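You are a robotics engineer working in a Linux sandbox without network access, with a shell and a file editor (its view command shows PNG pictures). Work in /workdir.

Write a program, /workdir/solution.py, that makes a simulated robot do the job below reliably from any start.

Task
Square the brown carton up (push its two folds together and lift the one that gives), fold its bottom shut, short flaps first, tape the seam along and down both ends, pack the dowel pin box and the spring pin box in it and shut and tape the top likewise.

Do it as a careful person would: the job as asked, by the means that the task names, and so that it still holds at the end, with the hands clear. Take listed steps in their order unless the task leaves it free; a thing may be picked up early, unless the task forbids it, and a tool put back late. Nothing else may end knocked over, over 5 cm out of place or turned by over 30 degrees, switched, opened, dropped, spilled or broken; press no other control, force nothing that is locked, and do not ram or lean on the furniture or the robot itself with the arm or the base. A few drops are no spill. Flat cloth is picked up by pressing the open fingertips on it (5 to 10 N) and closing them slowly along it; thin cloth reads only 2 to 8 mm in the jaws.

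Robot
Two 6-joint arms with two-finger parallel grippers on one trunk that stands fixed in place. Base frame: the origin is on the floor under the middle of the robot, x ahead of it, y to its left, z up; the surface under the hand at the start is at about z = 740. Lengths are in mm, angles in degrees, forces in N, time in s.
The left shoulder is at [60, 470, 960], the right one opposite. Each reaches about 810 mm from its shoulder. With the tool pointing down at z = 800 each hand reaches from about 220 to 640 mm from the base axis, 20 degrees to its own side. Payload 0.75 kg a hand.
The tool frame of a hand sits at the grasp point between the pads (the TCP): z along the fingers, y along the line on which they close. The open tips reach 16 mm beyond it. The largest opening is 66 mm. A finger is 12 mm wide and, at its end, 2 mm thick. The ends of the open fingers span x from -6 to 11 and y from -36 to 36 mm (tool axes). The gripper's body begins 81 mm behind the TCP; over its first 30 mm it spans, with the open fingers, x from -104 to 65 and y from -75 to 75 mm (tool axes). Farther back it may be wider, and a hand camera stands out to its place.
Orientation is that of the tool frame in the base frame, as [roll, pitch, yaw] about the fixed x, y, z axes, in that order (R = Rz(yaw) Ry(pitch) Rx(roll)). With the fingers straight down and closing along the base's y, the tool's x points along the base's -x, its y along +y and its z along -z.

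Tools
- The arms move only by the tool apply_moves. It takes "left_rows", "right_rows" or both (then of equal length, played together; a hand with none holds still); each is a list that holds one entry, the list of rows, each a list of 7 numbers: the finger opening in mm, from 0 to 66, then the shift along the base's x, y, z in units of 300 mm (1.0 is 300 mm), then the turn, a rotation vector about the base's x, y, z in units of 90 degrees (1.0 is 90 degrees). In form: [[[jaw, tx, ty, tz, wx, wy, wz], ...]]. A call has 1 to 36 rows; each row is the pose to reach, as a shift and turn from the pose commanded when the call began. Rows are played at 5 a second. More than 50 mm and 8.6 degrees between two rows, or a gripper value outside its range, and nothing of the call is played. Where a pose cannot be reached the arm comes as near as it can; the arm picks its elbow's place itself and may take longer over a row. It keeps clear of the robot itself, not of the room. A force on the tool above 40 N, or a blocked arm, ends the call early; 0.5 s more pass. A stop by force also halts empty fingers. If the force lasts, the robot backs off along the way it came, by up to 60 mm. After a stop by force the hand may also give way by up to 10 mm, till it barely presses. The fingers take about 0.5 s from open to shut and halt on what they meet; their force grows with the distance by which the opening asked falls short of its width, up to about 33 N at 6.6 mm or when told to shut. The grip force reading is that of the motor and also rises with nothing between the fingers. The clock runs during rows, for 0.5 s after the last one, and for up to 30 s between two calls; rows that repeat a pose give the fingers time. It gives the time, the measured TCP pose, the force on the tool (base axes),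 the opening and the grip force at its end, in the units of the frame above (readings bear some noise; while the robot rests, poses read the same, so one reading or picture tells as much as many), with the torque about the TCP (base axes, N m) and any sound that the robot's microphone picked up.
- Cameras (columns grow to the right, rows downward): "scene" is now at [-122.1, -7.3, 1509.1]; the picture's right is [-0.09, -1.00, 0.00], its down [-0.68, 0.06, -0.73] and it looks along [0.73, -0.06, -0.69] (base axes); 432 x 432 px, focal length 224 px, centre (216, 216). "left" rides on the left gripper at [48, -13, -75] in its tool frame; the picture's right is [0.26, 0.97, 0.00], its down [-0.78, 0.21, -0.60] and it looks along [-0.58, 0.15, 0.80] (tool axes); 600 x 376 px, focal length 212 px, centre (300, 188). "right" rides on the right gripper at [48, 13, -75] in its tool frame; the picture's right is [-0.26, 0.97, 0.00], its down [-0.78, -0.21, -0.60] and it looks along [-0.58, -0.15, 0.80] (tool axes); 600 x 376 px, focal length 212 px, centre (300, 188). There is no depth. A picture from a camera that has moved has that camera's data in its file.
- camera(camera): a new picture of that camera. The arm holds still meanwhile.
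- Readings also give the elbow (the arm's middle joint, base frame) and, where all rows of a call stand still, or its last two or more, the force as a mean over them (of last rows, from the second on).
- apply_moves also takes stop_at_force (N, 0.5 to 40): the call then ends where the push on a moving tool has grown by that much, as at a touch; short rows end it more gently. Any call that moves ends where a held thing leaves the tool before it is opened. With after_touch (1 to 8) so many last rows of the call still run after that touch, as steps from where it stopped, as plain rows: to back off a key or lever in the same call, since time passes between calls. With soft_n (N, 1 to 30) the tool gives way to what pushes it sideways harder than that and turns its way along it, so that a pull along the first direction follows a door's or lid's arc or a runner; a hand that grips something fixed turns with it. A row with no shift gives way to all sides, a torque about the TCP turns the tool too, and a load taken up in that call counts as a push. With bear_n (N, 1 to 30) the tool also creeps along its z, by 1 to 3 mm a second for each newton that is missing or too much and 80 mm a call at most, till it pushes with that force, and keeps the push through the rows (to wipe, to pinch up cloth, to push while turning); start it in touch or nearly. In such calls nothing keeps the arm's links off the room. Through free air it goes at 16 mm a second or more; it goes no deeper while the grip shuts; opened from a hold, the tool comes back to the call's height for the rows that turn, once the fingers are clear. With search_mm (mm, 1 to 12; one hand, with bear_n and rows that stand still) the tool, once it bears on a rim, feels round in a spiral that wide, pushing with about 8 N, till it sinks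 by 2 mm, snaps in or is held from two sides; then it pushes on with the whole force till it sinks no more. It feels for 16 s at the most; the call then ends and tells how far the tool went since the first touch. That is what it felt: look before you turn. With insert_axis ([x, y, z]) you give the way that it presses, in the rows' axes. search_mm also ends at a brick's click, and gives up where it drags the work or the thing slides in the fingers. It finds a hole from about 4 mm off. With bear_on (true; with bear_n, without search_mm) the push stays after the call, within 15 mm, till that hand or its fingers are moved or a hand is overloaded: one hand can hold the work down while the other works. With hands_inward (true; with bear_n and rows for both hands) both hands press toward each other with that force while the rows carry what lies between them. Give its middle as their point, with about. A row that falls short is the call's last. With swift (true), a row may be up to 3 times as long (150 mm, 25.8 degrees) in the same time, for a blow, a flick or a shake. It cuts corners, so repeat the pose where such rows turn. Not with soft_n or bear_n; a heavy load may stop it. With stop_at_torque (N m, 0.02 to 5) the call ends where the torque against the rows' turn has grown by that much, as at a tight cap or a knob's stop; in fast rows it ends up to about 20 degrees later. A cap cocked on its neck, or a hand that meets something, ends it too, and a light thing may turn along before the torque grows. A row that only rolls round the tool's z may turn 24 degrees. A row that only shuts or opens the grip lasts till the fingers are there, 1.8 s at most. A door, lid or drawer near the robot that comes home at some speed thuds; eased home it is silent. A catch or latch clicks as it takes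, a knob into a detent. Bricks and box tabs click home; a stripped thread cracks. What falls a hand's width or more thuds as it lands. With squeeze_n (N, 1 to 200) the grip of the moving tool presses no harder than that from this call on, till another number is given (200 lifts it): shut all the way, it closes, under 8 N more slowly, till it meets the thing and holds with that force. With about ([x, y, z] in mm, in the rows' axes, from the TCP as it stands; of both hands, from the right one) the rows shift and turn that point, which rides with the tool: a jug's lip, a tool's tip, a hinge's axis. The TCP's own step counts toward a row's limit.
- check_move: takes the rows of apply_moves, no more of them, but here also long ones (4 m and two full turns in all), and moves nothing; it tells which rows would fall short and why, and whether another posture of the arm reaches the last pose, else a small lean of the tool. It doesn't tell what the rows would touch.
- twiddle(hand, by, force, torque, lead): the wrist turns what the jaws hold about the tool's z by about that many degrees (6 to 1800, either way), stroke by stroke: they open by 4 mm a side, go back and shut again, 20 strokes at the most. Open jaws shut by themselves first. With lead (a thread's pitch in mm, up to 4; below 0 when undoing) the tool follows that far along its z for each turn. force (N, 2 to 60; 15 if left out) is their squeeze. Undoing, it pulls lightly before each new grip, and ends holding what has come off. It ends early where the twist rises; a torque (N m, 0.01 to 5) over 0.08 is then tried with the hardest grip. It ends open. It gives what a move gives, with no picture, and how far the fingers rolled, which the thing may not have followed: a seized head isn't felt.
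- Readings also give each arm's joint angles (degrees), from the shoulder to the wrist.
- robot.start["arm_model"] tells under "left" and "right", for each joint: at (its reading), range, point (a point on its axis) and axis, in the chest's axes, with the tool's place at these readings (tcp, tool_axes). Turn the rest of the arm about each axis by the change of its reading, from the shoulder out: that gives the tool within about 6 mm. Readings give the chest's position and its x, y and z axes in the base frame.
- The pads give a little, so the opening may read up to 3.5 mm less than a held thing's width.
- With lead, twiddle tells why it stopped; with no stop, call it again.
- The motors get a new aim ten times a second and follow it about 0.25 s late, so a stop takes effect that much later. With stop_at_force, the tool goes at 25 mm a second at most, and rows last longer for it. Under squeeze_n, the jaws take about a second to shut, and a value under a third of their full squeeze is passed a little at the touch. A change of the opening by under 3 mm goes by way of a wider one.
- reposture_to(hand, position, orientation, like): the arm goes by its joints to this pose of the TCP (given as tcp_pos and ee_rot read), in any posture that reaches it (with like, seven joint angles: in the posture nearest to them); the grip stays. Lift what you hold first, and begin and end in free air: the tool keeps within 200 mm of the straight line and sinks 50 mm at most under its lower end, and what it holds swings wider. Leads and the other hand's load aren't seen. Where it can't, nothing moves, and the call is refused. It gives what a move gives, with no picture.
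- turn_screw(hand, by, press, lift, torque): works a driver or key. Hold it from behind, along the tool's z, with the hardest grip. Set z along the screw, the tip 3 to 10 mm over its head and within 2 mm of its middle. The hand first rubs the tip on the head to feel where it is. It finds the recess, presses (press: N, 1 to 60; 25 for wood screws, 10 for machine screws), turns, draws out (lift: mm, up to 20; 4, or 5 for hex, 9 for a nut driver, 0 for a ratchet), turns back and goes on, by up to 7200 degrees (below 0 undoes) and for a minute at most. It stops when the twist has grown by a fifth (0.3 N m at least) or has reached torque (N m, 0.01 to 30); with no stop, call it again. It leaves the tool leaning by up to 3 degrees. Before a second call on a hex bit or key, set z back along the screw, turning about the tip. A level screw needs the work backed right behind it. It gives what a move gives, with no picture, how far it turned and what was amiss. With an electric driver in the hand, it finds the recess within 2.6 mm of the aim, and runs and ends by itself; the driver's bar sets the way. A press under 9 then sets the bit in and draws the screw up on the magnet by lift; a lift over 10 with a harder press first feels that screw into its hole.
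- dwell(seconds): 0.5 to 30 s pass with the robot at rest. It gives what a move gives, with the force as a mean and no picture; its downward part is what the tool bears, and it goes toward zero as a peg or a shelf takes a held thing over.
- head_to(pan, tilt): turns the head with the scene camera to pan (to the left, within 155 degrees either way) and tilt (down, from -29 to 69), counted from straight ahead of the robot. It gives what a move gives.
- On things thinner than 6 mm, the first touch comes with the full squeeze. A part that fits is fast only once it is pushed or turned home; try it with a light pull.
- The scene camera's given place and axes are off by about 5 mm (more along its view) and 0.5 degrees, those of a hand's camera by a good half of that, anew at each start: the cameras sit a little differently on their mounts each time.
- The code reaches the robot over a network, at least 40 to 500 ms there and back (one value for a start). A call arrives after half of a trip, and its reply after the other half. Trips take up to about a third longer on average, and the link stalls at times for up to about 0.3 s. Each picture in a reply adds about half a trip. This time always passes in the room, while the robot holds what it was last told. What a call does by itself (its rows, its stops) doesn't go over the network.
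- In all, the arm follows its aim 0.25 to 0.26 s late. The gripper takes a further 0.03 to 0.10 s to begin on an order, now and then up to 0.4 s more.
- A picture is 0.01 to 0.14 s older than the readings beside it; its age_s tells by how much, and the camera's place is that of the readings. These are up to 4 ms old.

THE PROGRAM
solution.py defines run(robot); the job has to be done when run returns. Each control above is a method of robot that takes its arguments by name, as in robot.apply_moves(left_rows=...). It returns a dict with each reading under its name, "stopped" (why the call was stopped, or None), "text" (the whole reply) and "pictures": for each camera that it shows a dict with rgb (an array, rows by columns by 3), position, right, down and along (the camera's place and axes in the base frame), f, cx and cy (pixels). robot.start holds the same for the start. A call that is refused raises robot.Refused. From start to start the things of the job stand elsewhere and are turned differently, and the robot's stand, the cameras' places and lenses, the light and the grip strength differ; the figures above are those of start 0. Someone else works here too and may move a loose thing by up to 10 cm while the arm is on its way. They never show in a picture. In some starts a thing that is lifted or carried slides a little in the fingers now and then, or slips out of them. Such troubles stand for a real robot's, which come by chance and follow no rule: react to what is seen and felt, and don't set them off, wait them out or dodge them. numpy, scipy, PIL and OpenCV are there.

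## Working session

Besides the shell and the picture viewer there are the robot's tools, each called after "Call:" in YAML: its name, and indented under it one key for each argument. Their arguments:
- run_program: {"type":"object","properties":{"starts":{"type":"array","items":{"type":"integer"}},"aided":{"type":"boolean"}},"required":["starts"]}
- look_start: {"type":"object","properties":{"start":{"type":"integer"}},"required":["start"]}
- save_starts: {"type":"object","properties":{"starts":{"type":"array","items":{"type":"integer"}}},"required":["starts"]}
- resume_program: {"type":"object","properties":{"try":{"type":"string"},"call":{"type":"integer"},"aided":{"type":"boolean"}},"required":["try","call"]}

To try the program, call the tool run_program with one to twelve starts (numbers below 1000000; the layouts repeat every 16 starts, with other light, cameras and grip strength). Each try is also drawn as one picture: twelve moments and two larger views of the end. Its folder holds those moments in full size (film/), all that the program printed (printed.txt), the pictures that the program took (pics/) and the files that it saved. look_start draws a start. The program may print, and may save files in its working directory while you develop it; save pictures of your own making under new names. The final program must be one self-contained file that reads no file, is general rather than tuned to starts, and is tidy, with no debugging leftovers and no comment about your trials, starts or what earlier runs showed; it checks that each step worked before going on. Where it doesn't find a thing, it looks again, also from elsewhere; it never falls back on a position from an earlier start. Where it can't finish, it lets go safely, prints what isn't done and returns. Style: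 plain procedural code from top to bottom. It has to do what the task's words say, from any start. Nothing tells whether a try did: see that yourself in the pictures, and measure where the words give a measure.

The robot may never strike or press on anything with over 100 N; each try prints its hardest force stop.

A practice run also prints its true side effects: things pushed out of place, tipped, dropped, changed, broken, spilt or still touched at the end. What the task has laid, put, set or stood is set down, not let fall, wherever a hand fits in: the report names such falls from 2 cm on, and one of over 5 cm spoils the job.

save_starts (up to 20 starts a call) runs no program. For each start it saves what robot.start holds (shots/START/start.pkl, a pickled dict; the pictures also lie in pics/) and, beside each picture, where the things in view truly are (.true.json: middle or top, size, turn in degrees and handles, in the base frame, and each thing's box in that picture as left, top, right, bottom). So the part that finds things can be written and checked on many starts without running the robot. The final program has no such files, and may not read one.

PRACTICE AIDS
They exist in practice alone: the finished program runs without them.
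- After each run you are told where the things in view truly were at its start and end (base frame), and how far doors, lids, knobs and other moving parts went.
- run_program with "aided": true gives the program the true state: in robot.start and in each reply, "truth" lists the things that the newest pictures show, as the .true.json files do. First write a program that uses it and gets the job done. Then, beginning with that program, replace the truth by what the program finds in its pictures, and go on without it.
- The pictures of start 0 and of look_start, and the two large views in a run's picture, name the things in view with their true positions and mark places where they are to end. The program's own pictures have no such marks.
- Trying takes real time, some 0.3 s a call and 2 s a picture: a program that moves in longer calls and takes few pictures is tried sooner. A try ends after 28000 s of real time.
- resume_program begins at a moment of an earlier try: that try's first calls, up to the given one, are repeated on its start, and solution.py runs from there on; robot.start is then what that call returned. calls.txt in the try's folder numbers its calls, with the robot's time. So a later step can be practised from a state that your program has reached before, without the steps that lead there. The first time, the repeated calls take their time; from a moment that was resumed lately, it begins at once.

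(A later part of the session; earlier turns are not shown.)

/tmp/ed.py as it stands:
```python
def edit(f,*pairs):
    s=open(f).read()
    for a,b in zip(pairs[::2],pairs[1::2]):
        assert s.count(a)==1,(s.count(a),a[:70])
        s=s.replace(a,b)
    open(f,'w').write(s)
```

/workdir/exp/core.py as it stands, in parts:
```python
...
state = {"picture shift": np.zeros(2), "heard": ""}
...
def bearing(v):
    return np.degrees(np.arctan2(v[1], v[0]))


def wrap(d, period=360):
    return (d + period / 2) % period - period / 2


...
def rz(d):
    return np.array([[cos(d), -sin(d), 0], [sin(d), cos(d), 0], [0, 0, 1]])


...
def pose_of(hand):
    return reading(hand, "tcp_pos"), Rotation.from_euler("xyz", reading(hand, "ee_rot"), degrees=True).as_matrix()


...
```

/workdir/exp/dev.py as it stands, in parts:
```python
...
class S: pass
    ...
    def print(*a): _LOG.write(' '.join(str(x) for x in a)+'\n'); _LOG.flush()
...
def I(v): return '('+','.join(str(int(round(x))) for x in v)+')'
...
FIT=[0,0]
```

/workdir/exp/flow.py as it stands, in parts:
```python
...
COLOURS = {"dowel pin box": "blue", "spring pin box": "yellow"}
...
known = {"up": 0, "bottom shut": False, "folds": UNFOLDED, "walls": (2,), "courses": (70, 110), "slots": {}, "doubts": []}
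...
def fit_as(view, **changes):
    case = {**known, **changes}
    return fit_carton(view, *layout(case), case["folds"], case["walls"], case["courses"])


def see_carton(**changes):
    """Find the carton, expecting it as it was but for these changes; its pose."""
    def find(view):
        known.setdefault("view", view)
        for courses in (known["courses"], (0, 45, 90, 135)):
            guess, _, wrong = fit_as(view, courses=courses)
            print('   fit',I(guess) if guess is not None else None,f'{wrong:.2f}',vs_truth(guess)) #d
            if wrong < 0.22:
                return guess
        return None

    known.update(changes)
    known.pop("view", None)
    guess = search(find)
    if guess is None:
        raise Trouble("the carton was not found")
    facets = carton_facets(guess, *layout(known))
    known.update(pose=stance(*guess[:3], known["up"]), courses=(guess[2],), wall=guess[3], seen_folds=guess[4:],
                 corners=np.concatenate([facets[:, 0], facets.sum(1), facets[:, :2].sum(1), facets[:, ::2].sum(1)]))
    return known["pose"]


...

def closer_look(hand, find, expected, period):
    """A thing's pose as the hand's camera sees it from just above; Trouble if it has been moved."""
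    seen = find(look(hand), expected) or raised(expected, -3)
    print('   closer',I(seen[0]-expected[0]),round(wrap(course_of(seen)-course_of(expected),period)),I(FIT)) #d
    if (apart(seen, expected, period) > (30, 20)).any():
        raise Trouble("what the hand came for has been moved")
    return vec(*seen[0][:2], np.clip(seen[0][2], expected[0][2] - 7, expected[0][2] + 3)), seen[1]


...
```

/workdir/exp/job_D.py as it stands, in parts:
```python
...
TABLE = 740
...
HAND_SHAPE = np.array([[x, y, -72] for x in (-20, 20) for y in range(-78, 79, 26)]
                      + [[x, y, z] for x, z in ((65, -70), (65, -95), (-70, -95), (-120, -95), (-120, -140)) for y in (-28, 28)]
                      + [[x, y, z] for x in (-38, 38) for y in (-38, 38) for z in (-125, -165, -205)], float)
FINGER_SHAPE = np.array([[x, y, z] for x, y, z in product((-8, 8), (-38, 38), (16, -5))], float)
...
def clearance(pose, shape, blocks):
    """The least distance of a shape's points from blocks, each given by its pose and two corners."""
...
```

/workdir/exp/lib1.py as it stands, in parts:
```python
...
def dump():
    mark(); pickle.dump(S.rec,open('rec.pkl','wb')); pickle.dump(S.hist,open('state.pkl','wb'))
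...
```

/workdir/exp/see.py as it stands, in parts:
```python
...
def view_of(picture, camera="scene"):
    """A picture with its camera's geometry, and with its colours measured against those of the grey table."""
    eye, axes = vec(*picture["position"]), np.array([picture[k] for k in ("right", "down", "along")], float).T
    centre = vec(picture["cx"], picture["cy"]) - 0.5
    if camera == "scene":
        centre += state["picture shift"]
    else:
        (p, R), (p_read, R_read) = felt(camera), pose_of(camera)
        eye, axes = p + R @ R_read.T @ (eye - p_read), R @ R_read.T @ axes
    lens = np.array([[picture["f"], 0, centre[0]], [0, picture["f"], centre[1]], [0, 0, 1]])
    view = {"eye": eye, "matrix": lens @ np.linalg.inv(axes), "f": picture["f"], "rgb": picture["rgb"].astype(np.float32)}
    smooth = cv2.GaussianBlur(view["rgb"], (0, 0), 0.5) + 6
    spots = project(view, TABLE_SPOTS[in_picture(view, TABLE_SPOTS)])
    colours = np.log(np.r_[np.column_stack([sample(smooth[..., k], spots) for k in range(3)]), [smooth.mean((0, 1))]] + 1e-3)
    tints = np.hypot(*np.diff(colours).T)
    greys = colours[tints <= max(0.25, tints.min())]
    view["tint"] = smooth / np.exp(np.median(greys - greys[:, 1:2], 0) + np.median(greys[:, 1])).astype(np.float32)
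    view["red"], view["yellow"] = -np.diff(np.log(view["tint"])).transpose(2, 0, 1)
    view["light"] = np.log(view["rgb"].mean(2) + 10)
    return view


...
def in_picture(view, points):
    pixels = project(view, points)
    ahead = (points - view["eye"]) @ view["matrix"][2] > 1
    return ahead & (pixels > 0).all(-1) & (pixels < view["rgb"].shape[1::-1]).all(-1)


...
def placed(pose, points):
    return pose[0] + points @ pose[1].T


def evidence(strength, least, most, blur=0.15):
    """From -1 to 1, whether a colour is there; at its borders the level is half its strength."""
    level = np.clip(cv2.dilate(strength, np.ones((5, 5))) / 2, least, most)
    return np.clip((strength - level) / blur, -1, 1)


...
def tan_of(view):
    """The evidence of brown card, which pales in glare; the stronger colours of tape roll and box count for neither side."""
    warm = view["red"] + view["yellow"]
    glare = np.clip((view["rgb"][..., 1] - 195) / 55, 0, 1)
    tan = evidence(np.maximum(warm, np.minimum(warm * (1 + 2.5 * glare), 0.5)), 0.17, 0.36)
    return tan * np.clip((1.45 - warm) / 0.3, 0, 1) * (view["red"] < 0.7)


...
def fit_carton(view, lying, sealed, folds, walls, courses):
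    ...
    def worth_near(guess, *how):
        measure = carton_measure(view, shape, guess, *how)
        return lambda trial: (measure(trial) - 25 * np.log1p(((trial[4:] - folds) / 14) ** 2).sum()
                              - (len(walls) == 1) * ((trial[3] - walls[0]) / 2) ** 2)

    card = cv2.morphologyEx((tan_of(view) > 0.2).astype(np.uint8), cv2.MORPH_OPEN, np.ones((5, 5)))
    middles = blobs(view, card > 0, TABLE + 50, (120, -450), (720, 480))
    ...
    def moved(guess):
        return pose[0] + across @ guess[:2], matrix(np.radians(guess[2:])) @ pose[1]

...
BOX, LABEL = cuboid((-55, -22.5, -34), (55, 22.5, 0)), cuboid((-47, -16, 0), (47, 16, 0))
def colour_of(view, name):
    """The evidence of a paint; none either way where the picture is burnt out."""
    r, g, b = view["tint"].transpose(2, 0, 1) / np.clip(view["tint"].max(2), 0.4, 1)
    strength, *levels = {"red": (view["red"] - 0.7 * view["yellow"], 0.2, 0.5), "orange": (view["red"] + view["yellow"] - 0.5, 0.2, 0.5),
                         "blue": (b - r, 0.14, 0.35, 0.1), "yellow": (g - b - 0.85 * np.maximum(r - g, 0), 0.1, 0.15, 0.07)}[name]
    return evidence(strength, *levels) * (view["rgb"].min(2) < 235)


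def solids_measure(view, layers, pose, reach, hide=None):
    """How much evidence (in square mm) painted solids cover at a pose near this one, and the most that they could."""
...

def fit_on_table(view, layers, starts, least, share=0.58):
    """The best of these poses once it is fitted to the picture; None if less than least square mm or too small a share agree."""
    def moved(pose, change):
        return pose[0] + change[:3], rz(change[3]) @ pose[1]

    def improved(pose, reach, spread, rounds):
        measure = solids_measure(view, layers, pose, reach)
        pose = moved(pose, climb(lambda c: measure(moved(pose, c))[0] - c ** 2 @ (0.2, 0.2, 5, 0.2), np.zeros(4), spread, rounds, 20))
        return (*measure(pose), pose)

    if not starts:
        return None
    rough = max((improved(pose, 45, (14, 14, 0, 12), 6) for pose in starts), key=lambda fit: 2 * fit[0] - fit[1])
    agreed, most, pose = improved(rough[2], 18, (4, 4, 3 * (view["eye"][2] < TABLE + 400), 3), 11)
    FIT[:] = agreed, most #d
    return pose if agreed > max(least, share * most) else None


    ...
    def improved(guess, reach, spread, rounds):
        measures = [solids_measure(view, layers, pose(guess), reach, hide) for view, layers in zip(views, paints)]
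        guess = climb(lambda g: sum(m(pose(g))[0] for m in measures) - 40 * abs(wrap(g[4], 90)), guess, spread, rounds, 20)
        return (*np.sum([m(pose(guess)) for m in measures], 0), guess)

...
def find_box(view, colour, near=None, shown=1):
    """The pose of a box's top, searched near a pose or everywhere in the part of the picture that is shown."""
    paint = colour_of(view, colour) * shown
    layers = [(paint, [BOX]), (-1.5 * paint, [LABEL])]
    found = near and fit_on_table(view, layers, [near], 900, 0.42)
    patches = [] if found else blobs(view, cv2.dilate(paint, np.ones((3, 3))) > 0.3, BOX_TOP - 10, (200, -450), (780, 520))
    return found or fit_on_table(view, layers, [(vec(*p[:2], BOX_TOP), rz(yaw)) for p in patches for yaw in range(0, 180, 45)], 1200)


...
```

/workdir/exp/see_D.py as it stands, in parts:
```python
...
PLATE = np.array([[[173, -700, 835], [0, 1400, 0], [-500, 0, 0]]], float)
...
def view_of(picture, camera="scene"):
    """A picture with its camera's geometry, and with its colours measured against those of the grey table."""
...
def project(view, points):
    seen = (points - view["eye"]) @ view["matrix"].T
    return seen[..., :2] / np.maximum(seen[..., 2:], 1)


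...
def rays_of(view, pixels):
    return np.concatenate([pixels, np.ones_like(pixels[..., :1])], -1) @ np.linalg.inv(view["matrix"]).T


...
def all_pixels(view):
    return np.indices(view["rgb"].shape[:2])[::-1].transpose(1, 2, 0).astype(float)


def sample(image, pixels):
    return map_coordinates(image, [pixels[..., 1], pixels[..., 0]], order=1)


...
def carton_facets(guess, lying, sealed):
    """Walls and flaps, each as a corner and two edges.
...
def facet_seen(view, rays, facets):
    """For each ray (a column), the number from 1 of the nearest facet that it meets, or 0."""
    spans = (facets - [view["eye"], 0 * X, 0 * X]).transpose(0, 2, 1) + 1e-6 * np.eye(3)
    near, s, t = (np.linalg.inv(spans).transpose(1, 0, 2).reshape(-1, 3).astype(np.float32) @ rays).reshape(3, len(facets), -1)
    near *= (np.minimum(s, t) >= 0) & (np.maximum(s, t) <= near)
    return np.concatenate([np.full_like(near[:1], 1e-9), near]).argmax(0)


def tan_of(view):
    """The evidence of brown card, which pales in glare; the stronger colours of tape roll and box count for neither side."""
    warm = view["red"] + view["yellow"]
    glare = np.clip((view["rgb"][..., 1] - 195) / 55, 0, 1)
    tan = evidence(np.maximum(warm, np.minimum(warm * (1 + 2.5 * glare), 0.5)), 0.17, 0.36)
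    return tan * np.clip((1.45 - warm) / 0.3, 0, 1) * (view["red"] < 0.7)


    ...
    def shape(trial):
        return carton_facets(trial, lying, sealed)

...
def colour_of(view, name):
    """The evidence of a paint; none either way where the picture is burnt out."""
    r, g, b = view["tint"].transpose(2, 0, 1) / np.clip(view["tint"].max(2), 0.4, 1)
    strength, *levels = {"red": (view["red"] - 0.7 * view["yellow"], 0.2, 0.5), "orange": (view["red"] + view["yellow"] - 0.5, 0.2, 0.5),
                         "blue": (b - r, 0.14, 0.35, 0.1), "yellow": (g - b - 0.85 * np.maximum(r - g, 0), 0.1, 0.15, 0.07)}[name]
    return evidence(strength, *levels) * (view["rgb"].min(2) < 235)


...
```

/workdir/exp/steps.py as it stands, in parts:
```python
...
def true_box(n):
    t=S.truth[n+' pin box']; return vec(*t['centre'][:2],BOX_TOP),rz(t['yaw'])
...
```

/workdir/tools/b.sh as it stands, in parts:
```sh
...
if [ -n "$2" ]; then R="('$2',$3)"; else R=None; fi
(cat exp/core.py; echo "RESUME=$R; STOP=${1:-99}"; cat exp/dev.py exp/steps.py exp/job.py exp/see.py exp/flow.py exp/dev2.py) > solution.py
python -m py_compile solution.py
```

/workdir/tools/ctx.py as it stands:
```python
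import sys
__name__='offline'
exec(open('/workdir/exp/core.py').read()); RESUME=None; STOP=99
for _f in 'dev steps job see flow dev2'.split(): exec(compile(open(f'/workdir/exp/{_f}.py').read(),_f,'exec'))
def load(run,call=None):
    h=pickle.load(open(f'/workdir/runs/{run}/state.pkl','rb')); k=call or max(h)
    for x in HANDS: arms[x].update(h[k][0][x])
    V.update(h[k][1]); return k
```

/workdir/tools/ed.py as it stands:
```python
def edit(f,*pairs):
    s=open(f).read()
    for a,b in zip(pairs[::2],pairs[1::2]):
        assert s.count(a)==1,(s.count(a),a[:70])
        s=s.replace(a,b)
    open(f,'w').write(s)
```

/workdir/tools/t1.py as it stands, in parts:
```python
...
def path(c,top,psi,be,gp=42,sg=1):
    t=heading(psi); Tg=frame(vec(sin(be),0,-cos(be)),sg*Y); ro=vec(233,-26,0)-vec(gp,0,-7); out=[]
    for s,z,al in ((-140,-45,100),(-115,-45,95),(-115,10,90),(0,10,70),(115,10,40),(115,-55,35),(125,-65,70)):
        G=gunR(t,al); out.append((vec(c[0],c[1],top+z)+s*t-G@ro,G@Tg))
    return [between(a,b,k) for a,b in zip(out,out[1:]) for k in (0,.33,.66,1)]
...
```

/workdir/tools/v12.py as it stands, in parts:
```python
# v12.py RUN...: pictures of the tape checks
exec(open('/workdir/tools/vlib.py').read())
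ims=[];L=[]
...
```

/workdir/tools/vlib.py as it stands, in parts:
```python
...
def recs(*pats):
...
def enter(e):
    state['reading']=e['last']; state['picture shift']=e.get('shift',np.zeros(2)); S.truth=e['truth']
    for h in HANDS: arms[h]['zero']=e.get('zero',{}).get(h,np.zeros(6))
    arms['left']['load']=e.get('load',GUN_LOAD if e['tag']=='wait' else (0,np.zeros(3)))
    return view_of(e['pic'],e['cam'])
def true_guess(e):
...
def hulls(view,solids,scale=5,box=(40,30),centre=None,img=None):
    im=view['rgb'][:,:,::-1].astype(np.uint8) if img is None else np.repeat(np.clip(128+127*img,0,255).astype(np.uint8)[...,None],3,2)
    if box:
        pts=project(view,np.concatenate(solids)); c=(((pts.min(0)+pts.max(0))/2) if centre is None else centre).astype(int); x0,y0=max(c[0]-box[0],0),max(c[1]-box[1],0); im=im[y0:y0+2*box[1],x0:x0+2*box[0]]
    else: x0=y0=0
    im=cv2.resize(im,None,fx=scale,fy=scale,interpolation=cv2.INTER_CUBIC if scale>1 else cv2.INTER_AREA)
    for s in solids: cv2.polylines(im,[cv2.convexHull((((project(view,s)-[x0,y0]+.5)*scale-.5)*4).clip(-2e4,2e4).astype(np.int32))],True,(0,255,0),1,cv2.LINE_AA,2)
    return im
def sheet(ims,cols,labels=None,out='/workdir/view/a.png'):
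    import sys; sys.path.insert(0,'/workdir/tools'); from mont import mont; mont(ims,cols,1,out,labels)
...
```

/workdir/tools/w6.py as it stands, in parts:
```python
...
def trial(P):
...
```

```bash
cd /workdir && tail -12 tools/vlib.py | cut -c1-220; cat > /tmp/a.py <<'E'
exec(open('/workdir/tools/vlib.py').read())
ims=[]
for e in recs('098_start258','098_start259'):
    if e['tag']=='see_carton' and len(ims)<6 and (e['run'],e['call']) and e['call']<70:
        v=enter(e); print(e['run'],e['k'],e['call'])
        im=v['rgb'][200:320,150:330,::-1].astype(np.uint8); t=np.repeat(np.clip(128+127*tan_of(v)[200:320,150:330],0,255).astype(np.uint8)[...,None],3,2)
        ims.append(cv2.resize(np.vstack([im,t]),None,fx=1.6,fy=1.6))
row=np.hstack(ims[:5]); out=[row]
ims=[]
for e in recs('098_start268'):
    if e['tag']=='closer_look' and e['call']>460 and e['call']<535:
        v=enter(e); print(e['k'],e['call']); im=v['rgb'][:,:,::-1].astype(np.uint8); t=np.repeat(np.clip(128+127*colour_of(v,'blue'),0,255).astype(np.uint8)[...,None],3,2)
        ims.append(cv2.resize(np.vstack([im,t]),None,fx=.6,fy=.6))
r2=np.hstack(ims[:4]); w=max(row.shape[1],r2.shape[1]); pad=lambda a:np.pad(a,((0,0),(0,w-a.shape[1]),(0,0)))
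cv2.imwrite('/workdir/view/a.png',np.vstack([pad(row),pad(r2)]))
E
python /tmp/a.py
```

```text
    im[E]=colour; return im
def hulls(view,solids,scale=5,box=(40,30),centre=None,img=None):
    im=view['rgb'][:,:,::-1].astype(np.uint8) if img is None else np.repeat(np.clip(128+127*img,0,255).astype(np.uint8)[...,None],3,2)
    if box:
        pts=project(view,np.concatenate(solids)); c=(((pts.min(0)+pts.max(0))/2) if centre is None else centre).astype(int); x0,y0=max(c[0]-box[0],0),max(c[1]-box[1],0); im=im[y0:y0+2*box[1],x0:x0+2*box[0]]
    else: x0=y0=0
    im=cv2.resize(im,None,fx=scale,fy=scale,interpolation=cv2.INTER_CUBIC if scale>1 else cv2.INTER_AREA)
    for s in solids: cv2.polylines(im,[cv2.convexHull((((project(view,s)-[x0,y0]+.5)*scale-.5)*4).clip(-2e4,2e4).astype(np.int32))],True,(0,255,0),1,cv2.LINE_AA,2)
    return im
def sheet(ims,cols,labels=None,out='/workdir/view/a.png'):
    import sys; sys.path.insert(0,'/workdir/tools'); from mont import mont; mont(ims,cols,1,out,labels)
__name__='__main__'
098_start258 0 8
098_start258 4 27
098_start258 14 63
098_start259 0 7
098_start259 4 29
098_start259 5 42
56 462
59 481
62 496
65 512
68 528
```

View /workdir/view/a.png

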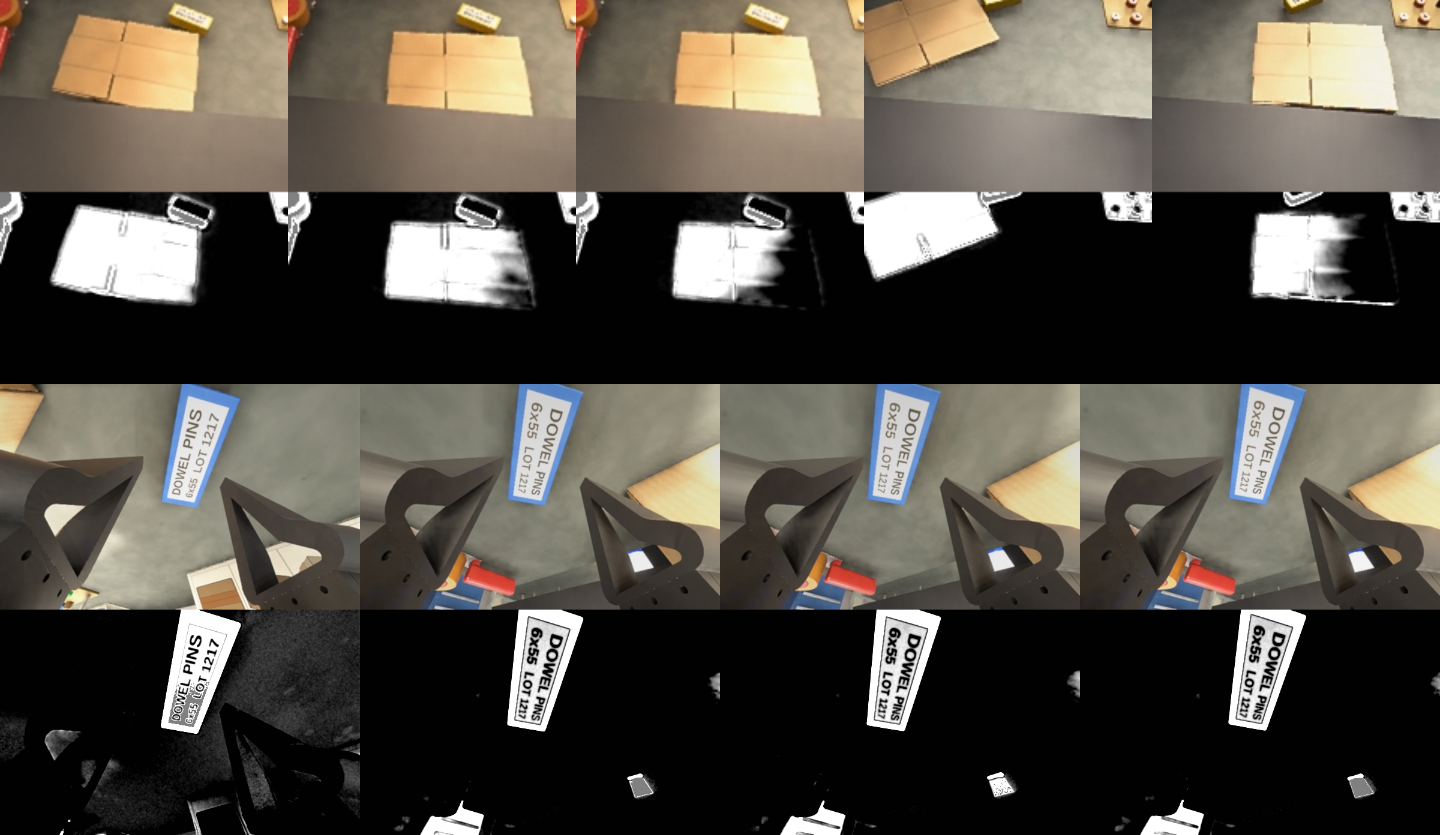

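```bash
cd /workdir && cat > /tmp/a.py <<'E'
exec(open('/workdir/tools/vlib.py').read())
D=[]
for e in recs('089','09'):
    if e['cam']=='scene' and e['tag']=='see_carton' and e['cart'] is not None:
        try:
            g,lying,sealed=true_guess(e)
        except Exception: continue
        if np.isnan(g).any(): g=np.nan_to_num(g)
        if lying and e.get('stage',0)>=7: sealed=True
        v=enter(e); F=carton_facets(g,lying,sealed)
        L=facet_seen(v,rays_of(v,all_pixels(v)).reshape(-1,3).T.astype(np.float32),np.r_[F,PLATE]).reshape(432,432)
        ins=(L%13>0).astype(np.uint8); core=cv2.erode(ins,np.ones((9,9)))>0; out=(cv2.dilate(ins,np.ones((45,45)))>0)&~(cv2.dilate(ins,np.ones((13,13)))>0)
        if core.sum()<100: continue
        D.append(dict(run=e['run'],k=e['k'],stage=e.get('stage'),pic=e['pic'],shift=e['shift'],core=core,out=out,g=g,lying=lying,sealed=sealed))
        t=tan_of(v); a=(t[core]<0).mean(); b=(t[out]>0).mean()
        if a>.1 or b>.08:
            m=core&(t<0); w=v['red']+v['yellow']
            print(e['run'],e['k'],e.get('stage'),f'{a:.2f} {b:.2f}',I(np.median(v['rgb'][m],0)) if m.any() else '',f'{np.median(w[m]):.2f}','table',I(np.median(v['rgb'][out],0)),I(np.percentile(v['rgb'][out],95,axis=0)))
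pickle.dump(D,open('/tmp/tan.pkl','wb')); print(len(D))
E
python /tmp/a.py | tail -40
```

```text
096_start242 46 2 0.21 0.14 (101,98,85) 0.00 table (103,98,88) (254,246,194)
096_start247 14 0 0.23 0.15 (85,90,87) -0.00 table (81,85,85) (235,205,182)
096_start247 45 8 0.03 0.19 (83,87,82) 0.09 table (82,85,85) (235,202,151)
096_start247 52 8 0.04 0.19 (86,88,83) 0.10 table (82,85,85) (236,203,152)
096_start247 59 8 0.04 0.19 (86,88,82) 0.08 table (82,85,85) (236,203,152)
096_start247 66 8 0.03 0.19 (83,86,82) 0.09 table (82,85,85) (235,202,152)
097_start242 0 2 0.22 0.14 (101,98,85) 0.00 table (102,99,88) (254,245,194)
098_start256 21 3 0.00 0.08 (154,119,92) 0.35 table (101,91,79) (214,185,160)
098_start256 27 6 0.00 0.09  nan table (100,88,76) (235,199,170)
098_start257 0 0 0.00 0.09  nan table (101,96,91) (187,133,129)
098_start257 24 3 0.00 0.14  nan table (99,92,81) (177,169,159)
098_start257 26 4 0.00 0.14  nan table (99,92,81) (180,170,160)
098_start257 28 5 0.00 0.08 (215,191,156) 0.35 table (94,88,83) (177,169,159)
098_start257 30 6 0.00 0.08  nan table (91,89,86) (174,168,158)
098_start257 40 7 0.00 0.11  nan table (97,89,83) (176,166,157)
098_start257 46 8 0.00 0.09  nan table (92,86,81) (176,168,158)
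098_start257 50 10 0.00 0.09 (214,192,160) 0.31 table (98,93,84) (176,170,160)
098_start257 65 12 0.11 0.08 (98,103,107) 0.04 table (98,93,85) (173,162,153)
098_start257 67 13 0.04 0.09 (58,54,44) 0.23 table (95,89,83) (175,164,155)
098_start258 14 0 0.24 0.01 (130,115,93) 0.04 table (132,116,97) (249,245,202)
098_start258 19 2 0.21 0.02 (248,239,185) 0.01 table (149,131,111) (194,177,146)
098_start259 0 0 0.00 0.09 (224,192,143) 0.36 table (104,88,81) (173,168,152)
098_start259 4 0 0.41 0.08 (244,241,216) -0.02 table (140,134,121) (231,201,178)
098_start259 5 0 0.41 0.08 (244,241,216) -0.02 table (139,133,120) (230,201,178)
098_start259 8 0 0.41 0.08 (244,241,216) -0.02 table (140,133,120) (230,201,178)
098_start259 11 0 0.42 0.08 (244,241,216) -0.02 table (140,133,121) (230,201,179)
098_start259 14 0 0.42 0.08 (244,241,216) -0.02 table (140,133,120) (230,201,178)
098_start260 0 0 0.00 0.12  nan table (83,79,71) (203,131,105)
098_start260 34 6 0.03 0.10 (94,93,82) 0.07 table (94,95,86) (223,217,199)
098_start260 61 12 0.10 0.00 (104,99,92) 0.10 table (92,95,87) (114,119,114)
098_start268 0 0 0.00 0.08  nan table (100,93,83) (193,170,153)
098_start268 47 10 0.15 0.04 (255,255,244) -0.07 table (103,102,91) (176,175,156)
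098_start268 52 11 0.16 0.02 (255,255,245) -0.06 table (102,102,91) (175,174,156)
098_start268 57 12 0.16 0.02 (255,255,244) -0.07 table (100,100,90) (174,174,155)
098_start268 60 12 0.16 0.02 (255,255,244) -0.06 table (100,100,90) (175,174,155)
098_start268 63 12 0.16 0.02 (255,255,245) -0.06 table (101,101,90) (174,174,155)
098_start268 66 12 0.16 0.02 (255,255,245) -0.06 table (100,100,90) (174,174,155)
098_start268 70 12 0.24 0.01 (254,253,214) -0.05 table (101,101,90) (172,172,154)
098_start268 72 13 0.18 0.00 (255,255,246) -0.07 table (102,102,91) (170,171,153)
341
numpy/_core/fromnumeric.py:3860: RuntimeWarning: Mean of empty slice.
  return _methods._mean(a, axis=axis, dtype=dtype,
numpy/_core/_methods.py:144: RuntimeWarning: invalid value encountered in divide
  ret = ret.dtype.type(ret / rcount)
```

```bash
cd /workdir && cat > /tmp/a.py <<'E'
exec(open('/workdir/tools/vlib.py').read())
rows=[]
seen=set()
for e in recs('089','09'):
    if e['cam']=='scene' and e['tag']=='see_carton' and (e['run'],e.get('stage')) not in seen:
        seen.add((e['run'],e.get('stage')))
        v=enter(e); P=np.array([[x,y,TABLE] for x in range(260,660,6) for y in range(-380,330,6)],float); px=project(v,P)
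        G=cv2.erode(v['rgb'][...,1],np.ones((5,5))); g=sample(G,px); w=sample(v['red']+v['yellow'],px)
        grey=(np.abs(w)<.12)&(sample(np.abs(v['red']),px)<.1)
        rows.append((e['run'],e.get('stage'),np.median(g[grey]),np.percentile(g[grey],97),np.histogram(g[grey],[150,170,190,200,210,220,230,240,256])[0]))
for r in sorted(rows,key=lambda r:-r[4][1:].sum())[:14]: print(*r[:2],round(r[2]),round(r[3]),r[4])
import glob
for f in sorted(glob.glob('/workdir/shots/*/start.pkl')):
    s=pickle.load(open(f,'rb')); state['picture shift']=np.zeros(2); v=view_of(s['pictures']['scene']); px=project(v,P)
    G=cv2.erode(v['rgb'][...,1],np.ones((5,5))); g=sample(G,px); w=sample(v['red']+v['yellow'],px); grey=(np.abs(w)<.12)&(sample(np.abs(v['red']),px)<.1)
    print(f.split('/')[3],round(np.median(g[grey])),np.histogram(g[grey],[150,170,190,200,210,220,230,240,256])[0],end='; ')
E
python /tmp/a.py 2>/dev/null| tail -40
```

```text
098_start259 0 153 193 [1277  938  285   23    0    0    0    0]
098_start268 7 102 250 [935 383   6   4   4   3   9 284]
098_start268 13 101 177 [1218  403    2    9    7    9   12   87]
098_start268 11 99 178 [876 409   5   3   6   5   7  79]
098_start268 10 101 177 [877 400   4   2   9   2   9  76]
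098_start268 12 98 178 [887 397   5   3   8   3   7  79]
098_start268 2 98 178 [970 381   3   6   4   4  13  82]
098_start268 0 156 176 [2014  477    0    0    0    0    0    0]
098_start268 14 104 175 [1404  414    0    0    0    0    0    0]
098_start268 15 102 174 [1441  413    0    0    0    0    0    0]
098_start268 6 115 175 [1349  404    0    0    0    0    0    0]
098_start268 5 100 174 [899 377   0   0   0   0   0   0]
098_start268 9 101 174 [877 375   0   0   0   0   0   0]
098_start268 8 101 174 [1011  374    0    0    0    0    0    0]
0 99 [0 0 0 0 0 0 0 0]; 1 78 [0 0 0 0 0 0 0 0]; 10 134 [1372  559    0    0    0    0    0    0]; 100 135 [1352  152    0    0    0    0    0    0]; 101 89 [0 0 0 0 0 0 0 0]; 102 100 [510 153   0   0   0   0   0   0]; 103 104 [0 0 0 0 0 0 0 0]; 104 80 [407   5   0   0   0   0   0   0]; 105 115 [0 0 0 0 0 0 0 0]; 106 81 [0 0 0 0 0 0 0 0]; 107 139 [1842   10    0    0    0    0    0    0]; 108 116 [0 0 0 0 0 0 0 0]; 109 77 [3 0 0 0 0 0 0 0]; 11 85 [127   0   0   0   0   0   0   0]; 110 94 [32  0  0  0  0  0  0  0]; 111 97 [3 0 0 0 0 0 0 0]; 112 102 [19  0  0  0  0  0  0  0]; 113 67 [53  0  0  0  0  0  0  0]; 114 53 [0 0 0 0 0 0 0 0]; 115 108 [4 0 0 0 0 0 0 0]; 116 91 [0 0 0 0 0 0 0 0]; 117 95 [0 0 0 0 0 0 0 0]; 118 59 [0 0 0 0 0 0 0 0]; 119 96 [0 0 0 0 0 0 0 0]; 12 153 [2678   12    0    0    0    0    0    0]; 13 74 [0 0 0 0 0 0 0 0]; 14 101 [0 0 0 0 0 0 0 0]; 15 113 [ 5 12  0  0  0  0  0  0]; 2 63 [0 0 0 0 0 0 0 0]; 3 119 [0 0 0 0 0 0 0 0]; 4 103 [679   9   0   0   0   0   0   0]; 5 129 [2 0 0 0 0 0 0 0]; 6 75 [0 0 0 0 0 0 0 0]; 7 101 [3 0 0 0 0 0 0 0]; 8 48 [0 0 0 0 0 0 0 0]; 9 107 [26  6  0  0  0  0  0  0]; 
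```

```bash
cd /workdir && python - <<'E'
exec(open('/workdir/tools/ed.py').read())
edit('exp/see.py','''    """The evidence of brown card, which pales in glare; the stronger colours of tape roll and box count for neither side."""
    warm = view["red"] + view["yellow"]
    glare = np.clip((view["rgb"][..., 1] - 195) / 55, 0, 1)
    tan = evidence(np.maximum(warm, np.minimum(warm * (1 + 2.5 * glare), 0.5)), 0.17, 0.36)
''','''    """The evidence of brown card, which pales in glare; the stronger colours of tape roll and box count for neither side."""
    warm = view["red"] + view["yellow"]
    glare = np.clip((view["rgb"][..., 1] - 195) / 55, 0, 1)
    tan = evidence(np.maximum(warm, np.minimum(warm * (1 + 2.5 * glare), 0.5)), 0.17, 0.36)
    tan = np.maximum(tan, np.minimum(4 * glare - 1.5, 0.5))
''',
'''                              - (len(walls) == 1) * ((trial[3] - walls[0]) / 2) ** 2)
''','''                              - (len(walls) == 1) * ((trial[3] - walls[0]) / 2) ** 2
                              - 0.5 * max(np.abs(wrap(trial[2] - np.array(courses), 180)).min() - 25, 0) ** 2)
''',
'''    view = {"eye": eye, "matrix": lens @ np.linalg.inv(axes), "f": picture["f"], "rgb": picture["rgb"].astype(np.float32)}
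''','''    view = {"eye": eye, "matrix": lens @ np.linalg.inv(axes), "f": picture["f"], "rgb": picture["rgb"].astype(np.float32),
            "close": camera != "scene"}
''',
'''"blue": (b - r, 0.14, 0.35, 0.1), "yellow": (g - b - 0.85 * np.maximum(r - g, 0), 0.1, 0.15, 0.07)}[name]''',
'''"blue": (b - r, 0.33 if view["close"] else 0.14, 0.35, 0.1),
                         "yellow": (g - b - 0.85 * np.maximum(r - g, 0), 0.1, 0.15, 0.07)}[name]''',
'3 * (view["eye"][2] < TABLE + 400)','3 * view["close"]')
E
cat tools/ctx.py; cat > /tmp/a.py <<'E'
exec(open('/workdir/tools/vlib.py').read())
for e in recs('091','092','093','094','098'):
    if e['cam']!='scene' and e['tag'] in('closer_look','see_box') and e.get('stage') in(11,12):
        v=enter(e); r,g,b=v['tint'].transpose(2,0,1)/np.clip(v['tint'].max(2),.4,1); out=[]
        for n,s in(('dowel',b-r),('spring',g-b-0.85*np.maximum(r-g,0))):
            if n+' pin box' not in S.truth: continue
            B=true_box(n)
            if np.linalg.norm(B[0]-v['eye'])>(200 if e['tag']=='closer_look' else 420) or not in_picture(v,B[0][None])[0]: continue
            f=find_box(v,COLOURS[n+' pin box'],(B[0]+[4,-4,0],B[1]))
            if f is None: out.append(n+' None'); continue
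            lab=sample(s,project(v,placed(f,np.array([[x,y,0] for x in range(-40,41,5) for y in(-13,0,13)]))))
            rim=sample(s,project(v,placed(f,np.array([[x,y,0] for x in range(-40,41,5) for y in(-19.5,19.5)]))))
            out.append(f"{n} e{I(f[0]-B[0])} {FIT[0]/FIT[1]:.2f} lab {np.percentile(lab,80):.2f} rim {np.median(rim):.2f}")
        print(e['run'][:3]+e['run'][9:],e['tag'][:3],*out)
E
python /tmp/a.py 2>&1| tail -50
```

```text
import sys
__name__='offline'
exec(open('/workdir/exp/core.py').read()); RESUME=None; STOP=99
for _f in 'dev steps job see flow dev2'.split(): exec(compile(open(f'/workdir/exp/{_f}.py').read(),_f,'exec'))
def load(run,call=None):
    h=pickle.load(open(f'/workdir/runs/{run}/state.pkl','rb')); k=call or max(h)
    for x in HANDS: arms[x].update(h[k][0][x])
    V.update(h[k][1]); return k
091216 clo
091218 see dowel None
091218 see
091218 see dowel None
091218 see
091218 clo dowel e(0,-3,-6) 0.91 lab 0.27 rim 1.76
091218 see dowel None
091218 see dowel None
091218 see
091218 see spring None
091218 see dowel None
091218 clo spring e(34,18,1) 0.46 lab 0.01 rim 0.37
091218 see dowel None spring e(4,-6,-1) 0.42 lab -0.05 rim 0.71
091218 see dowel e(20,-2,-2) 0.45 lab -0.09 rim 0.53
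091218 clo spring e(37,11,1) 0.47 lab 0.00 rim 0.42
091230 clo spring e(-3,5,0) 0.96 lab -0.06 rim 0.62
091230 clo dowel e(7,-5,-4) 0.93 lab 0.48 rim 1.62
094231 clo dowel e(7,-3,-4) 0.92 lab -0.09 rim 1.20
094231 clo spring e(7,2,-5) 0.94 lab -0.06 rim 0.79
094233 clo spring e(1,5,-2) 0.97 lab -0.07 rim 1.08
094233 clo dowel e(2,-1,-4) 0.95 lab -0.00 rim 1.31
094235 see spring e(4,0,-1) 0.98 lab -0.00 rim 0.62
094235 see spring e(4,0,-1) 0.97 lab 0.02 rim 0.61
094235 clo dowel e(0,1,-5) 0.95 lab 0.19 rim 1.02
094235 see spring e(4,0,-1) 0.97 lab -0.01 rim 0.70
094235 clo spring e(3,0,-3) 0.94 lab -0.17 rim 0.51
094236 clo spring e(6,3,-6) 0.88 lab -0.07 rim 0.76
094236 clo dowel e(14,-9,-4) 0.48 lab -0.17 rim 1.09
094237 clo spring e(-31,-8,1) 0.49 lab 0.00 rim 0.33
094237 clo dowel e(9,4,-7) 0.90 lab 0.00 rim 1.25
094239 see spring e(4,6,2) 1.00 lab -0.00 rim 0.51
094239 see spring e(4,6,1) 0.99 lab -0.02 rim 0.56
094239 clo spring e(4,0,1) 0.96 lab -0.03 rim 0.62
094239 see dowel e(-3,-9,-3) 0.93 lab 0.01 rim 1.15
094239 clo spring e(3,0,0) 0.89 lab -0.20 rim 0.55
094239 clo dowel e(2,1,-7) 0.90 lab -0.04 rim 1.42
098256 see spring e(4,9,1) 0.99 lab -0.01 rim 0.60
098256 see spring e(3,9,2) 0.99 lab -0.04 rim 0.64
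098256 clo spring e(2,4,0) 0.97 lab -0.04 rim 0.80
098257 clo dowel None spring e(2,-2,-3) 0.95 lab -0.09 rim 0.68
098257 see dowel e(7,2,-1) 0.98 lab 0.14 rim 0.89
098257 clo dowel e(2,-1,-4) 0.94 lab 0.08 rim 1.06
098260 clo spring e(5,0,-3) 0.96 lab -0.10 rim 0.95
098260 clo dowel e(5,1,-3) 0.95 lab 0.19 rim 1.17
098268 clo spring e(3,0,-5) 0.94 lab -0.18 rim 0.54
098268 clo dowel e(-27,-17,2) 0.49 lab 0.01 rim 0.73
098268 clo dowel e(4,-2,-6) 0.93 lab 0.23 rim 1.09
098268 clo dowel e(4,-2,-5) 0.93 lab 0.23 rim 1.08
098268 clo dowel e(3,-2,-6) 0.93 lab 0.23 rim 1.08
098268 clo dowel e(4,-2,-6) 0.93 lab 0.23 rim 1.07
```

```bash
cd /workdir && python - <<'E'
exec(open('/workdir/tools/ed.py').read())
edit('exp/see.py','''def fit_on_table(view, layers, starts, least, share=0.58):
    """The best of these poses once it is fitted to the picture; None if less than least square mm or too small a share agree."""''',
'''def fit_on_table(view, layers, starts, least, share=0.58, outline=None):
    """The best of these poses once it is fitted to the picture; None if less than least square mm or too small a share agree.

    The first, rough fit goes by the outline's layers if there are such."""''',
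'''    def improved(pose, reach, spread, rounds):
        measure = solids_measure(view, layers, pose, reach)
        pose = moved(''','''    def improved(paints, pose, reach, spread, rounds):
        measure = solids_measure(view, paints, pose, reach)
        pose = moved(''',
'''rough = max((improved(pose, 45, (14, 14, 0, 12), 6) for pose in starts)''','''rough = max((improved(outline or layers, pose, 45, (14, 14, 0, 12), 6) for pose in starts)''',
'''improved(rough[2], 18, (4, 4, 3 * view''','''improved(layers, rough[2], 18, (4, 4, 3 * view''',
'''    found = near and fit_on_table(view, layers, [near], 900, 0.42)
''','''    filled = view["close"] and [(cv2.morphologyEx(paint, cv2.MORPH_CLOSE, np.ones((91, 91))), [BOX])]
    found = near and fit_on_table(view, layers, [near], 900, 0.7 if filled else 0.42, filled)
''')
E
cat > /tmp/a.py <<'E'
exec(open('/workdir/tools/vlib.py').read())
rg=np.random.default_rng(1); tot=bad=0
for e in recs('091','092','093','094','098'):
    if e['cam']!='scene' and e['tag'] in('closer_look','see_box') and e.get('stage') in(11,12):
        v=enter(e); out=[]
        for n in('dowel','spring'):
            if n+' pin box' not in S.truth: continue
            B=true_box(n)
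            if np.linalg.norm(B[0]-v['eye'])>(160 if e['tag']=='closer_look' else 420) or not in_picture(v,B[0][None])[0] or S.truth[n+' pin box']['centre'][2]>760: continue
            F=[]
            for k in range(5):
                f=find_box(v,COLOURS[n+' pin box'],(B[0]+np.r_[rg.normal(0,8,2),0],rz(rg.normal(0,5))@B[1])); tot+=1
                F.append(None if f is None else np.r_[f[0]-B[0],100*FIT[0]/FIT[1]])
            ok=[f for f in F if f is not None]
            if len(ok)<5 or np.ptp(ok,axis=0)[:2].max()>5 or min(f[3] for f in ok)<80: print(e['run'],e['k'],e['tag'],n,*[f is not None and I(f) for f in F])
print(tot)
E
python /tmp/a.py 2>&1| tail -30
```

```text
091_start216 69 see_box dowel False False False False False
091_start216 78 see_box dowel False False False False False
091_start216 87 see_box dowel False False False False False
091_start216 96 see_box dowel False False False False False
091_start218 58 see_box dowel False False False False False
091_start218 62 see_box dowel False False False False False
091_start218 76 see_box spring False False False False False
091_start218 86 see_box spring False False False False False
091_start230 57 closer_look dowel False (7,-5,-4,94) (7,-5,-2,90) False (7,-5,-4,94)
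094_start231 59 closer_look spring (91,-248,0,94) (91,-248,0,94) (91,-248,0,94) (7,2,-3,85) (7,2,-4,88)
094_start235 62 closer_look spring (3,0,-3,93) (-130,-146,1,88) (-130,-146,1,88) (3,0,-3,93) (-130,-146,1,88)
094_start236 65 closer_look dowel (3,3,-6,85) (3,3,-6,82) (-204,407,-1,67) (3,3,-6,86) (-204,407,-1,67)
094_start239 67 closer_look dowel (3,1,-7,86) (2,1,-4,72) (3,1,-6,84) False (3,2,-7,89)
098_start268 56 closer_look dowel False (6,3,-6,75) (6,3,-6,76) (6,3,-6,74) (6,3,-6,75)
235
```

```bash
cd /workdir && cat > /tmp/a.py <<'E'
exec(open('/workdir/tools/vlib.py').read())
rg=np.random.default_rng(1); ims=[]
for e in recs('091_start230','094_start231','094_start235','094_start236','094_start239','098_start268'):
    n={('091_start230',57):'dowel',('094_start231',59):'spring',('094_start235',62):'spring',('094_start236',65):'dowel',('094_start239',67):'dowel',('098_start268',56):'dowel'}.get((e['run'],e['k']))
    if n:
        v=enter(e); B=true_box(n); p=colour_of(v,COLOURS[n+' pin box']); f=cv2.morphologyEx(p,cv2.MORPH_CLOSE,np.ones((91,91)))
        ims+=[hulls(v,[placed(B,BOX)],scale=.4,box=None,img=i) for i in(None,p,f)]
sheet(ims,6)
E
python /tmp/a.py 2>&1| tail -30
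```

```text
(no output)
```

View /workdir/view/a.png

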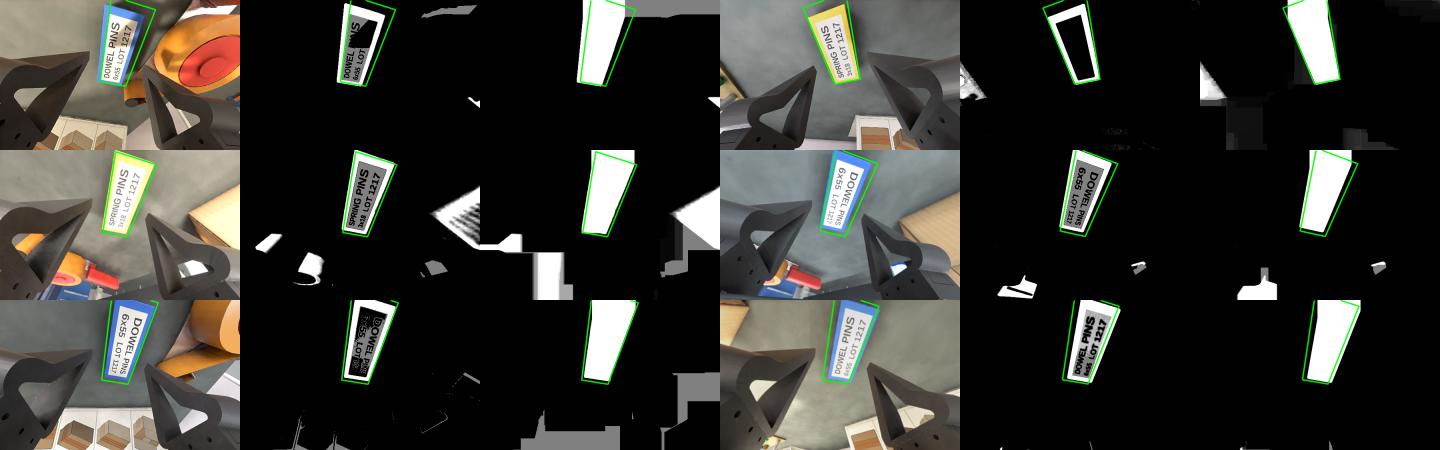

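```bash
cd /workdir && python - <<'E'
exec(open('/workdir/tools/ed.py').read())
edit('exp/see.py','''"blue": (b - r, 0.33 if view["close"] else 0.14, 0.35, 0.1),''','''"blue": (b - r, 0.5, 0.6, 0.1) if view["close"] else (b - r, 0.14, 0.35, 0.1),''',
'''    filled = view["close"] and [(cv2.morphologyEx(paint, cv2.MORPH_CLOSE, np.ones((91, 91))), [BOX])]
''','''    closed = cv2.morphologyEx(np.pad(paint, 50, constant_values=-1), cv2.MORPH_CLOSE, np.ones((91, 91)))
    filled = view["close"] and [(closed[50:-50, 50:-50], [BOX])]
''','0.7 if filled else 0.42','0.62 if filled else 0.42',
'(4, 4, 3 * view["close"], 3), 11)','(4, 4, 3 * view["close"], 3), 14)','(14, 14, 0, 12), 6)','(14, 14, 0, 12), 8)')
E
cat > /tmp/vb.py <<'E'
exec(open('/workdir/tools/vlib.py').read())
rg=np.random.default_rng(1); tot=bad=0
for e in recs('091_start230','092','093','094','098'):
    if e['cam']!='scene' and e['tag'] in('closer_look','see_box') and e.get('stage') in(11,12):
        v=enter(e); out=[]
        for n in('dowel','spring'):
            if n+' pin box' not in S.truth: continue
            B=true_box(n)
            if np.linalg.norm(B[0]-v['eye'])>(160 if e['tag']=='closer_look' else 420) or not in_picture(v,B[0][None])[0] or S.truth[n+' pin box']['centre'][2]>760: continue
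            F=[]
            for k in range(8):
                f=find_box(v,COLOURS[n+' pin box'],(B[0]+np.r_[rg.normal(0,8,2),0],rz(rg.normal(0,5))@B[1])); tot+=1
                F.append(None if f is None else np.r_[f[0]-B[0],100*FIT[0]/FIT[1]])
            ok=[f for f in F if f is not None]
            if len(ok)<8 or np.ptp(ok,axis=0)[:2].max()>5 or min(f[3] for f in ok)<80: print(e['run'],e['k'],e['tag'],n,*[f is not None and I(f) for f in F])
print(tot)
E
python /tmp/vb.py 2>&1| tail -30
```

```text
091_start230 57 closer_look dowel False (7,-5,-4,91) (8,-5,-4,90) (8,-5,-4,90) (7,-5,-4,90) (7,-5,-4,91) (7,-5,-4,90) (7,-5,-4,91)
094_start236 65 closer_look dowel (3,3,-6,79) (3,3,-6,79) (3,3,-6,80) (3,3,-6,78) (3,3,-6,82) (3,3,-7,83) (3,3,-6,79) (3,3,-6,82)
094_start239 67 closer_look dowel (3,1,-8,87) (2,1,-7,83) (3,1,-8,85) (0,2,-5,66) (3,2,-8,88) (3,1,-8,87) (3,1,-8,87) (2,1,-7,82)
280
```

```bash
cd /workdir && cat > tools/vc.py <<'E'
exec(open('/workdir/tools/vlib.py').read())
import sys
H={}; n=0; E=[]
for e in recs(*sys.argv[1:]):
    if e['tag']!='see_carton' or e['cart'] is None: continue
    if e['run'] not in H: H[e['run']]=pickle.load(open(f"/workdir/runs/{e['run']}/state.pkl",'rb'))
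    h=H[e['run']][e['call']]; known.update(h[3])
    if e['run'] in('098_start258','098_start259') and e['call']>20: known['courses']=(92,); known['walls']=(2,)
    v=enter(e); g,_,w=fit_as(v); p,R,th=e['cart']; err=np.r_[g[:2]-p[:2],wrap(g[2]-bearing(R[:,0]),180)]; n+=1; E.append(np.r_[err,w])
    if np.hypot(*err[:2])>15 or abs(err[2])>4 or w>.17: print(e['run'],e['k'],e.get('stage'),I(g),I(err),f'{w:.2f}',round(p[2]),round(th))
print(n,np.median(np.abs(E),0)*[1,1,1,100])
E
(python tools/vc.py 098 > /tmp/o1 2>&1 &  python tools/vc.py 094 > /tmp/o2 2>&1; wait); cat /tmp/o1 /tmp/o2 | tail -40
```

```text
098_start258 14 0 (318,-111,90,2,0,0,0,0) (7,-68,-1) 0.03 814 90
96 [2.8 2.4 0.3 2.6]
094_start235 14 0 (354,-119,89,2,0,0,0,0) (-1,-70,-1) 0.02 814 90
094_start236 14 0 (350,-119,92,2,0,0,0,0) (5,-73,0) 0.01 814 90
124 [1.3 1.7 0.4 1.4]
```

```bash
cd /workdir
cat > /tmp/a.py <<'E'
exec(open('/workdir/tools/vlib.py').read())
import re
for d in sorted(glob.glob('/workdir/runs/09[6-8]*')):
    R=pickle.load(open(d+'/reads.pkl','rb')); H=pickle.load(open(d+'/state.pkl','rb')); last=None
    for c,r in R.items():
        for k,v in r.items():
            if isinstance(v,str) and "robot's body" in v:
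                h='left' if k.startswith('left') else 'right'
                state['reading']=r; p,Rm=pose_of(h)
                if last is not None and np.linalg.norm(p-last)<5: continue
                last=p
                pts=placed((p,Rm),np.r_[HAND_SHAPE,FINGER_SHAPE]); b=((0*Z,np.eye(3)),(-400,-700,0),(173,700,835))
                print(os.path.basename(d),c,h,I(p),'z',I(100*Rm[:,2]),'x',I(100*Rm[:,0]),'clear',round(clearance((p,Rm),HAND_SHAPE,[b])),round(clearance((p,Rm),FINGER_SHAPE,[b])),v[:200] if c<75 else '')
E
python /tmp/a.py; cat tools/dry.py
```

```text
096_start242 110 left (213,128,840) z (1,4,-100) x (53,85,4) clear 76 4 
098_start257 716 right (202,-107,858) z (33,36,-87) x (-59,-65,-49) clear 52 5 
098_start258 73 right (145,-38,853) z (5,-4,-100) x (-100,4,-5) clear 84 0 row 8 (row 8: the arm would meet the robot's body; short by 30.0 mm and 0.0 degrees)
098_start258 114 right (145,-63,854) z (5,-4,-100) x (-100,4,-5) clear 85 1 
098_start258 134 right (149,-68,854) z (4,-3,-100) x (-100,3,-4) clear 85 2 
098_start259 35 right (180,-51,853) z (0,0,-100) x (-100,1,0) clear 88 2 row 6 (row 6: the arm would meet the robot's body; short by 6.0 mm and 0.0 degrees)
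098_start259 52 right (185,-46,854) z (0,1,-100) x (-100,-1,0) clear 89 5 row 7 (row 7: the arm would meet the robot's body; short by 7.0 mm and 0.0 degrees)
# dry run: reach of a step without the simulator
exec(open('/workdir/tools/ctx.py').read())
import builtins
LOW={}
def _upd():
    r={}
    for h in HANDS:
        q=arms[h]['q']; m,pt=arms[h]['load']; p,R=links(h,q-m*LOAD_BEND*levers(h,q,pt))[:2]
        r.update({h+'_tcp_pos':p,h+'_ee_rot':Rotation.from_matrix(R).as_euler('xyz',degrees=True),h+'_joint angles':np.insert(q,2,0),h+'_opening':arms[h]['jaw'],h+'_force':np.zeros(3),h+'_grip_force':0})
    state['reading']=r
def play(plan,hold=0,pushes=None,**o):
    for h,Q in plan.items():
        last=arms[h]['q']
        for q in Q:
            l=LOW.setdefault(h,[99,99,0,0]); s=np.minimum(q-LIMITS[:,0],LIMITS[:,1]-q)
            if s.min()<l[0]: l[0]=s.min(); l[3]=int(s.argmin())
            l[1]=min(l[1],q[2]); l[2]=max(l[2],np.abs(q-last).max()); last=q
        arms[h]['q']=Q[-1]
    _upd(); return True
def call(name,**a):
    _upd(); return dict(state['reading'],stopped=None,text='')
def nothing(*a,**k): return ''
st=cs=tr=gs=pic=dbg_carry=wall=hang_true=print=nothing
def see_hold(): return GUN_HOLD
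def touch_down(*hands): return {h:TABLE for h in hands}
def dry(f,*a,**k):
    LOW.clear()
    for h in HANDS: arms[h].update(q=vec(20,0,88,0,90,0),jaw=66,load=(0,np.zeros(3)),bias=np.zeros(6),way=np.zeros(6))
    _upd()
    try: f(*a,**k)
    except Trouble as e:
        import traceback; return 'X'+str(e)[4]+str([t.lineno for t in traceback.extract_tb(e.__traceback__)][1:-1])
    return ' '.join(f'{h[0]}{l[0]:.0f}q{l[3]}/{l[1]:.0f}'+(f'!{l[2]:.0f}' if l[2]>16 else '') for h,l in LOW.items())
out=builtins.print
check_unmoved=nothing
def see_held_gun(e): return GUN_HOLD
def holds(*a): return True
def closer_look(h,f,e,p): return e
```

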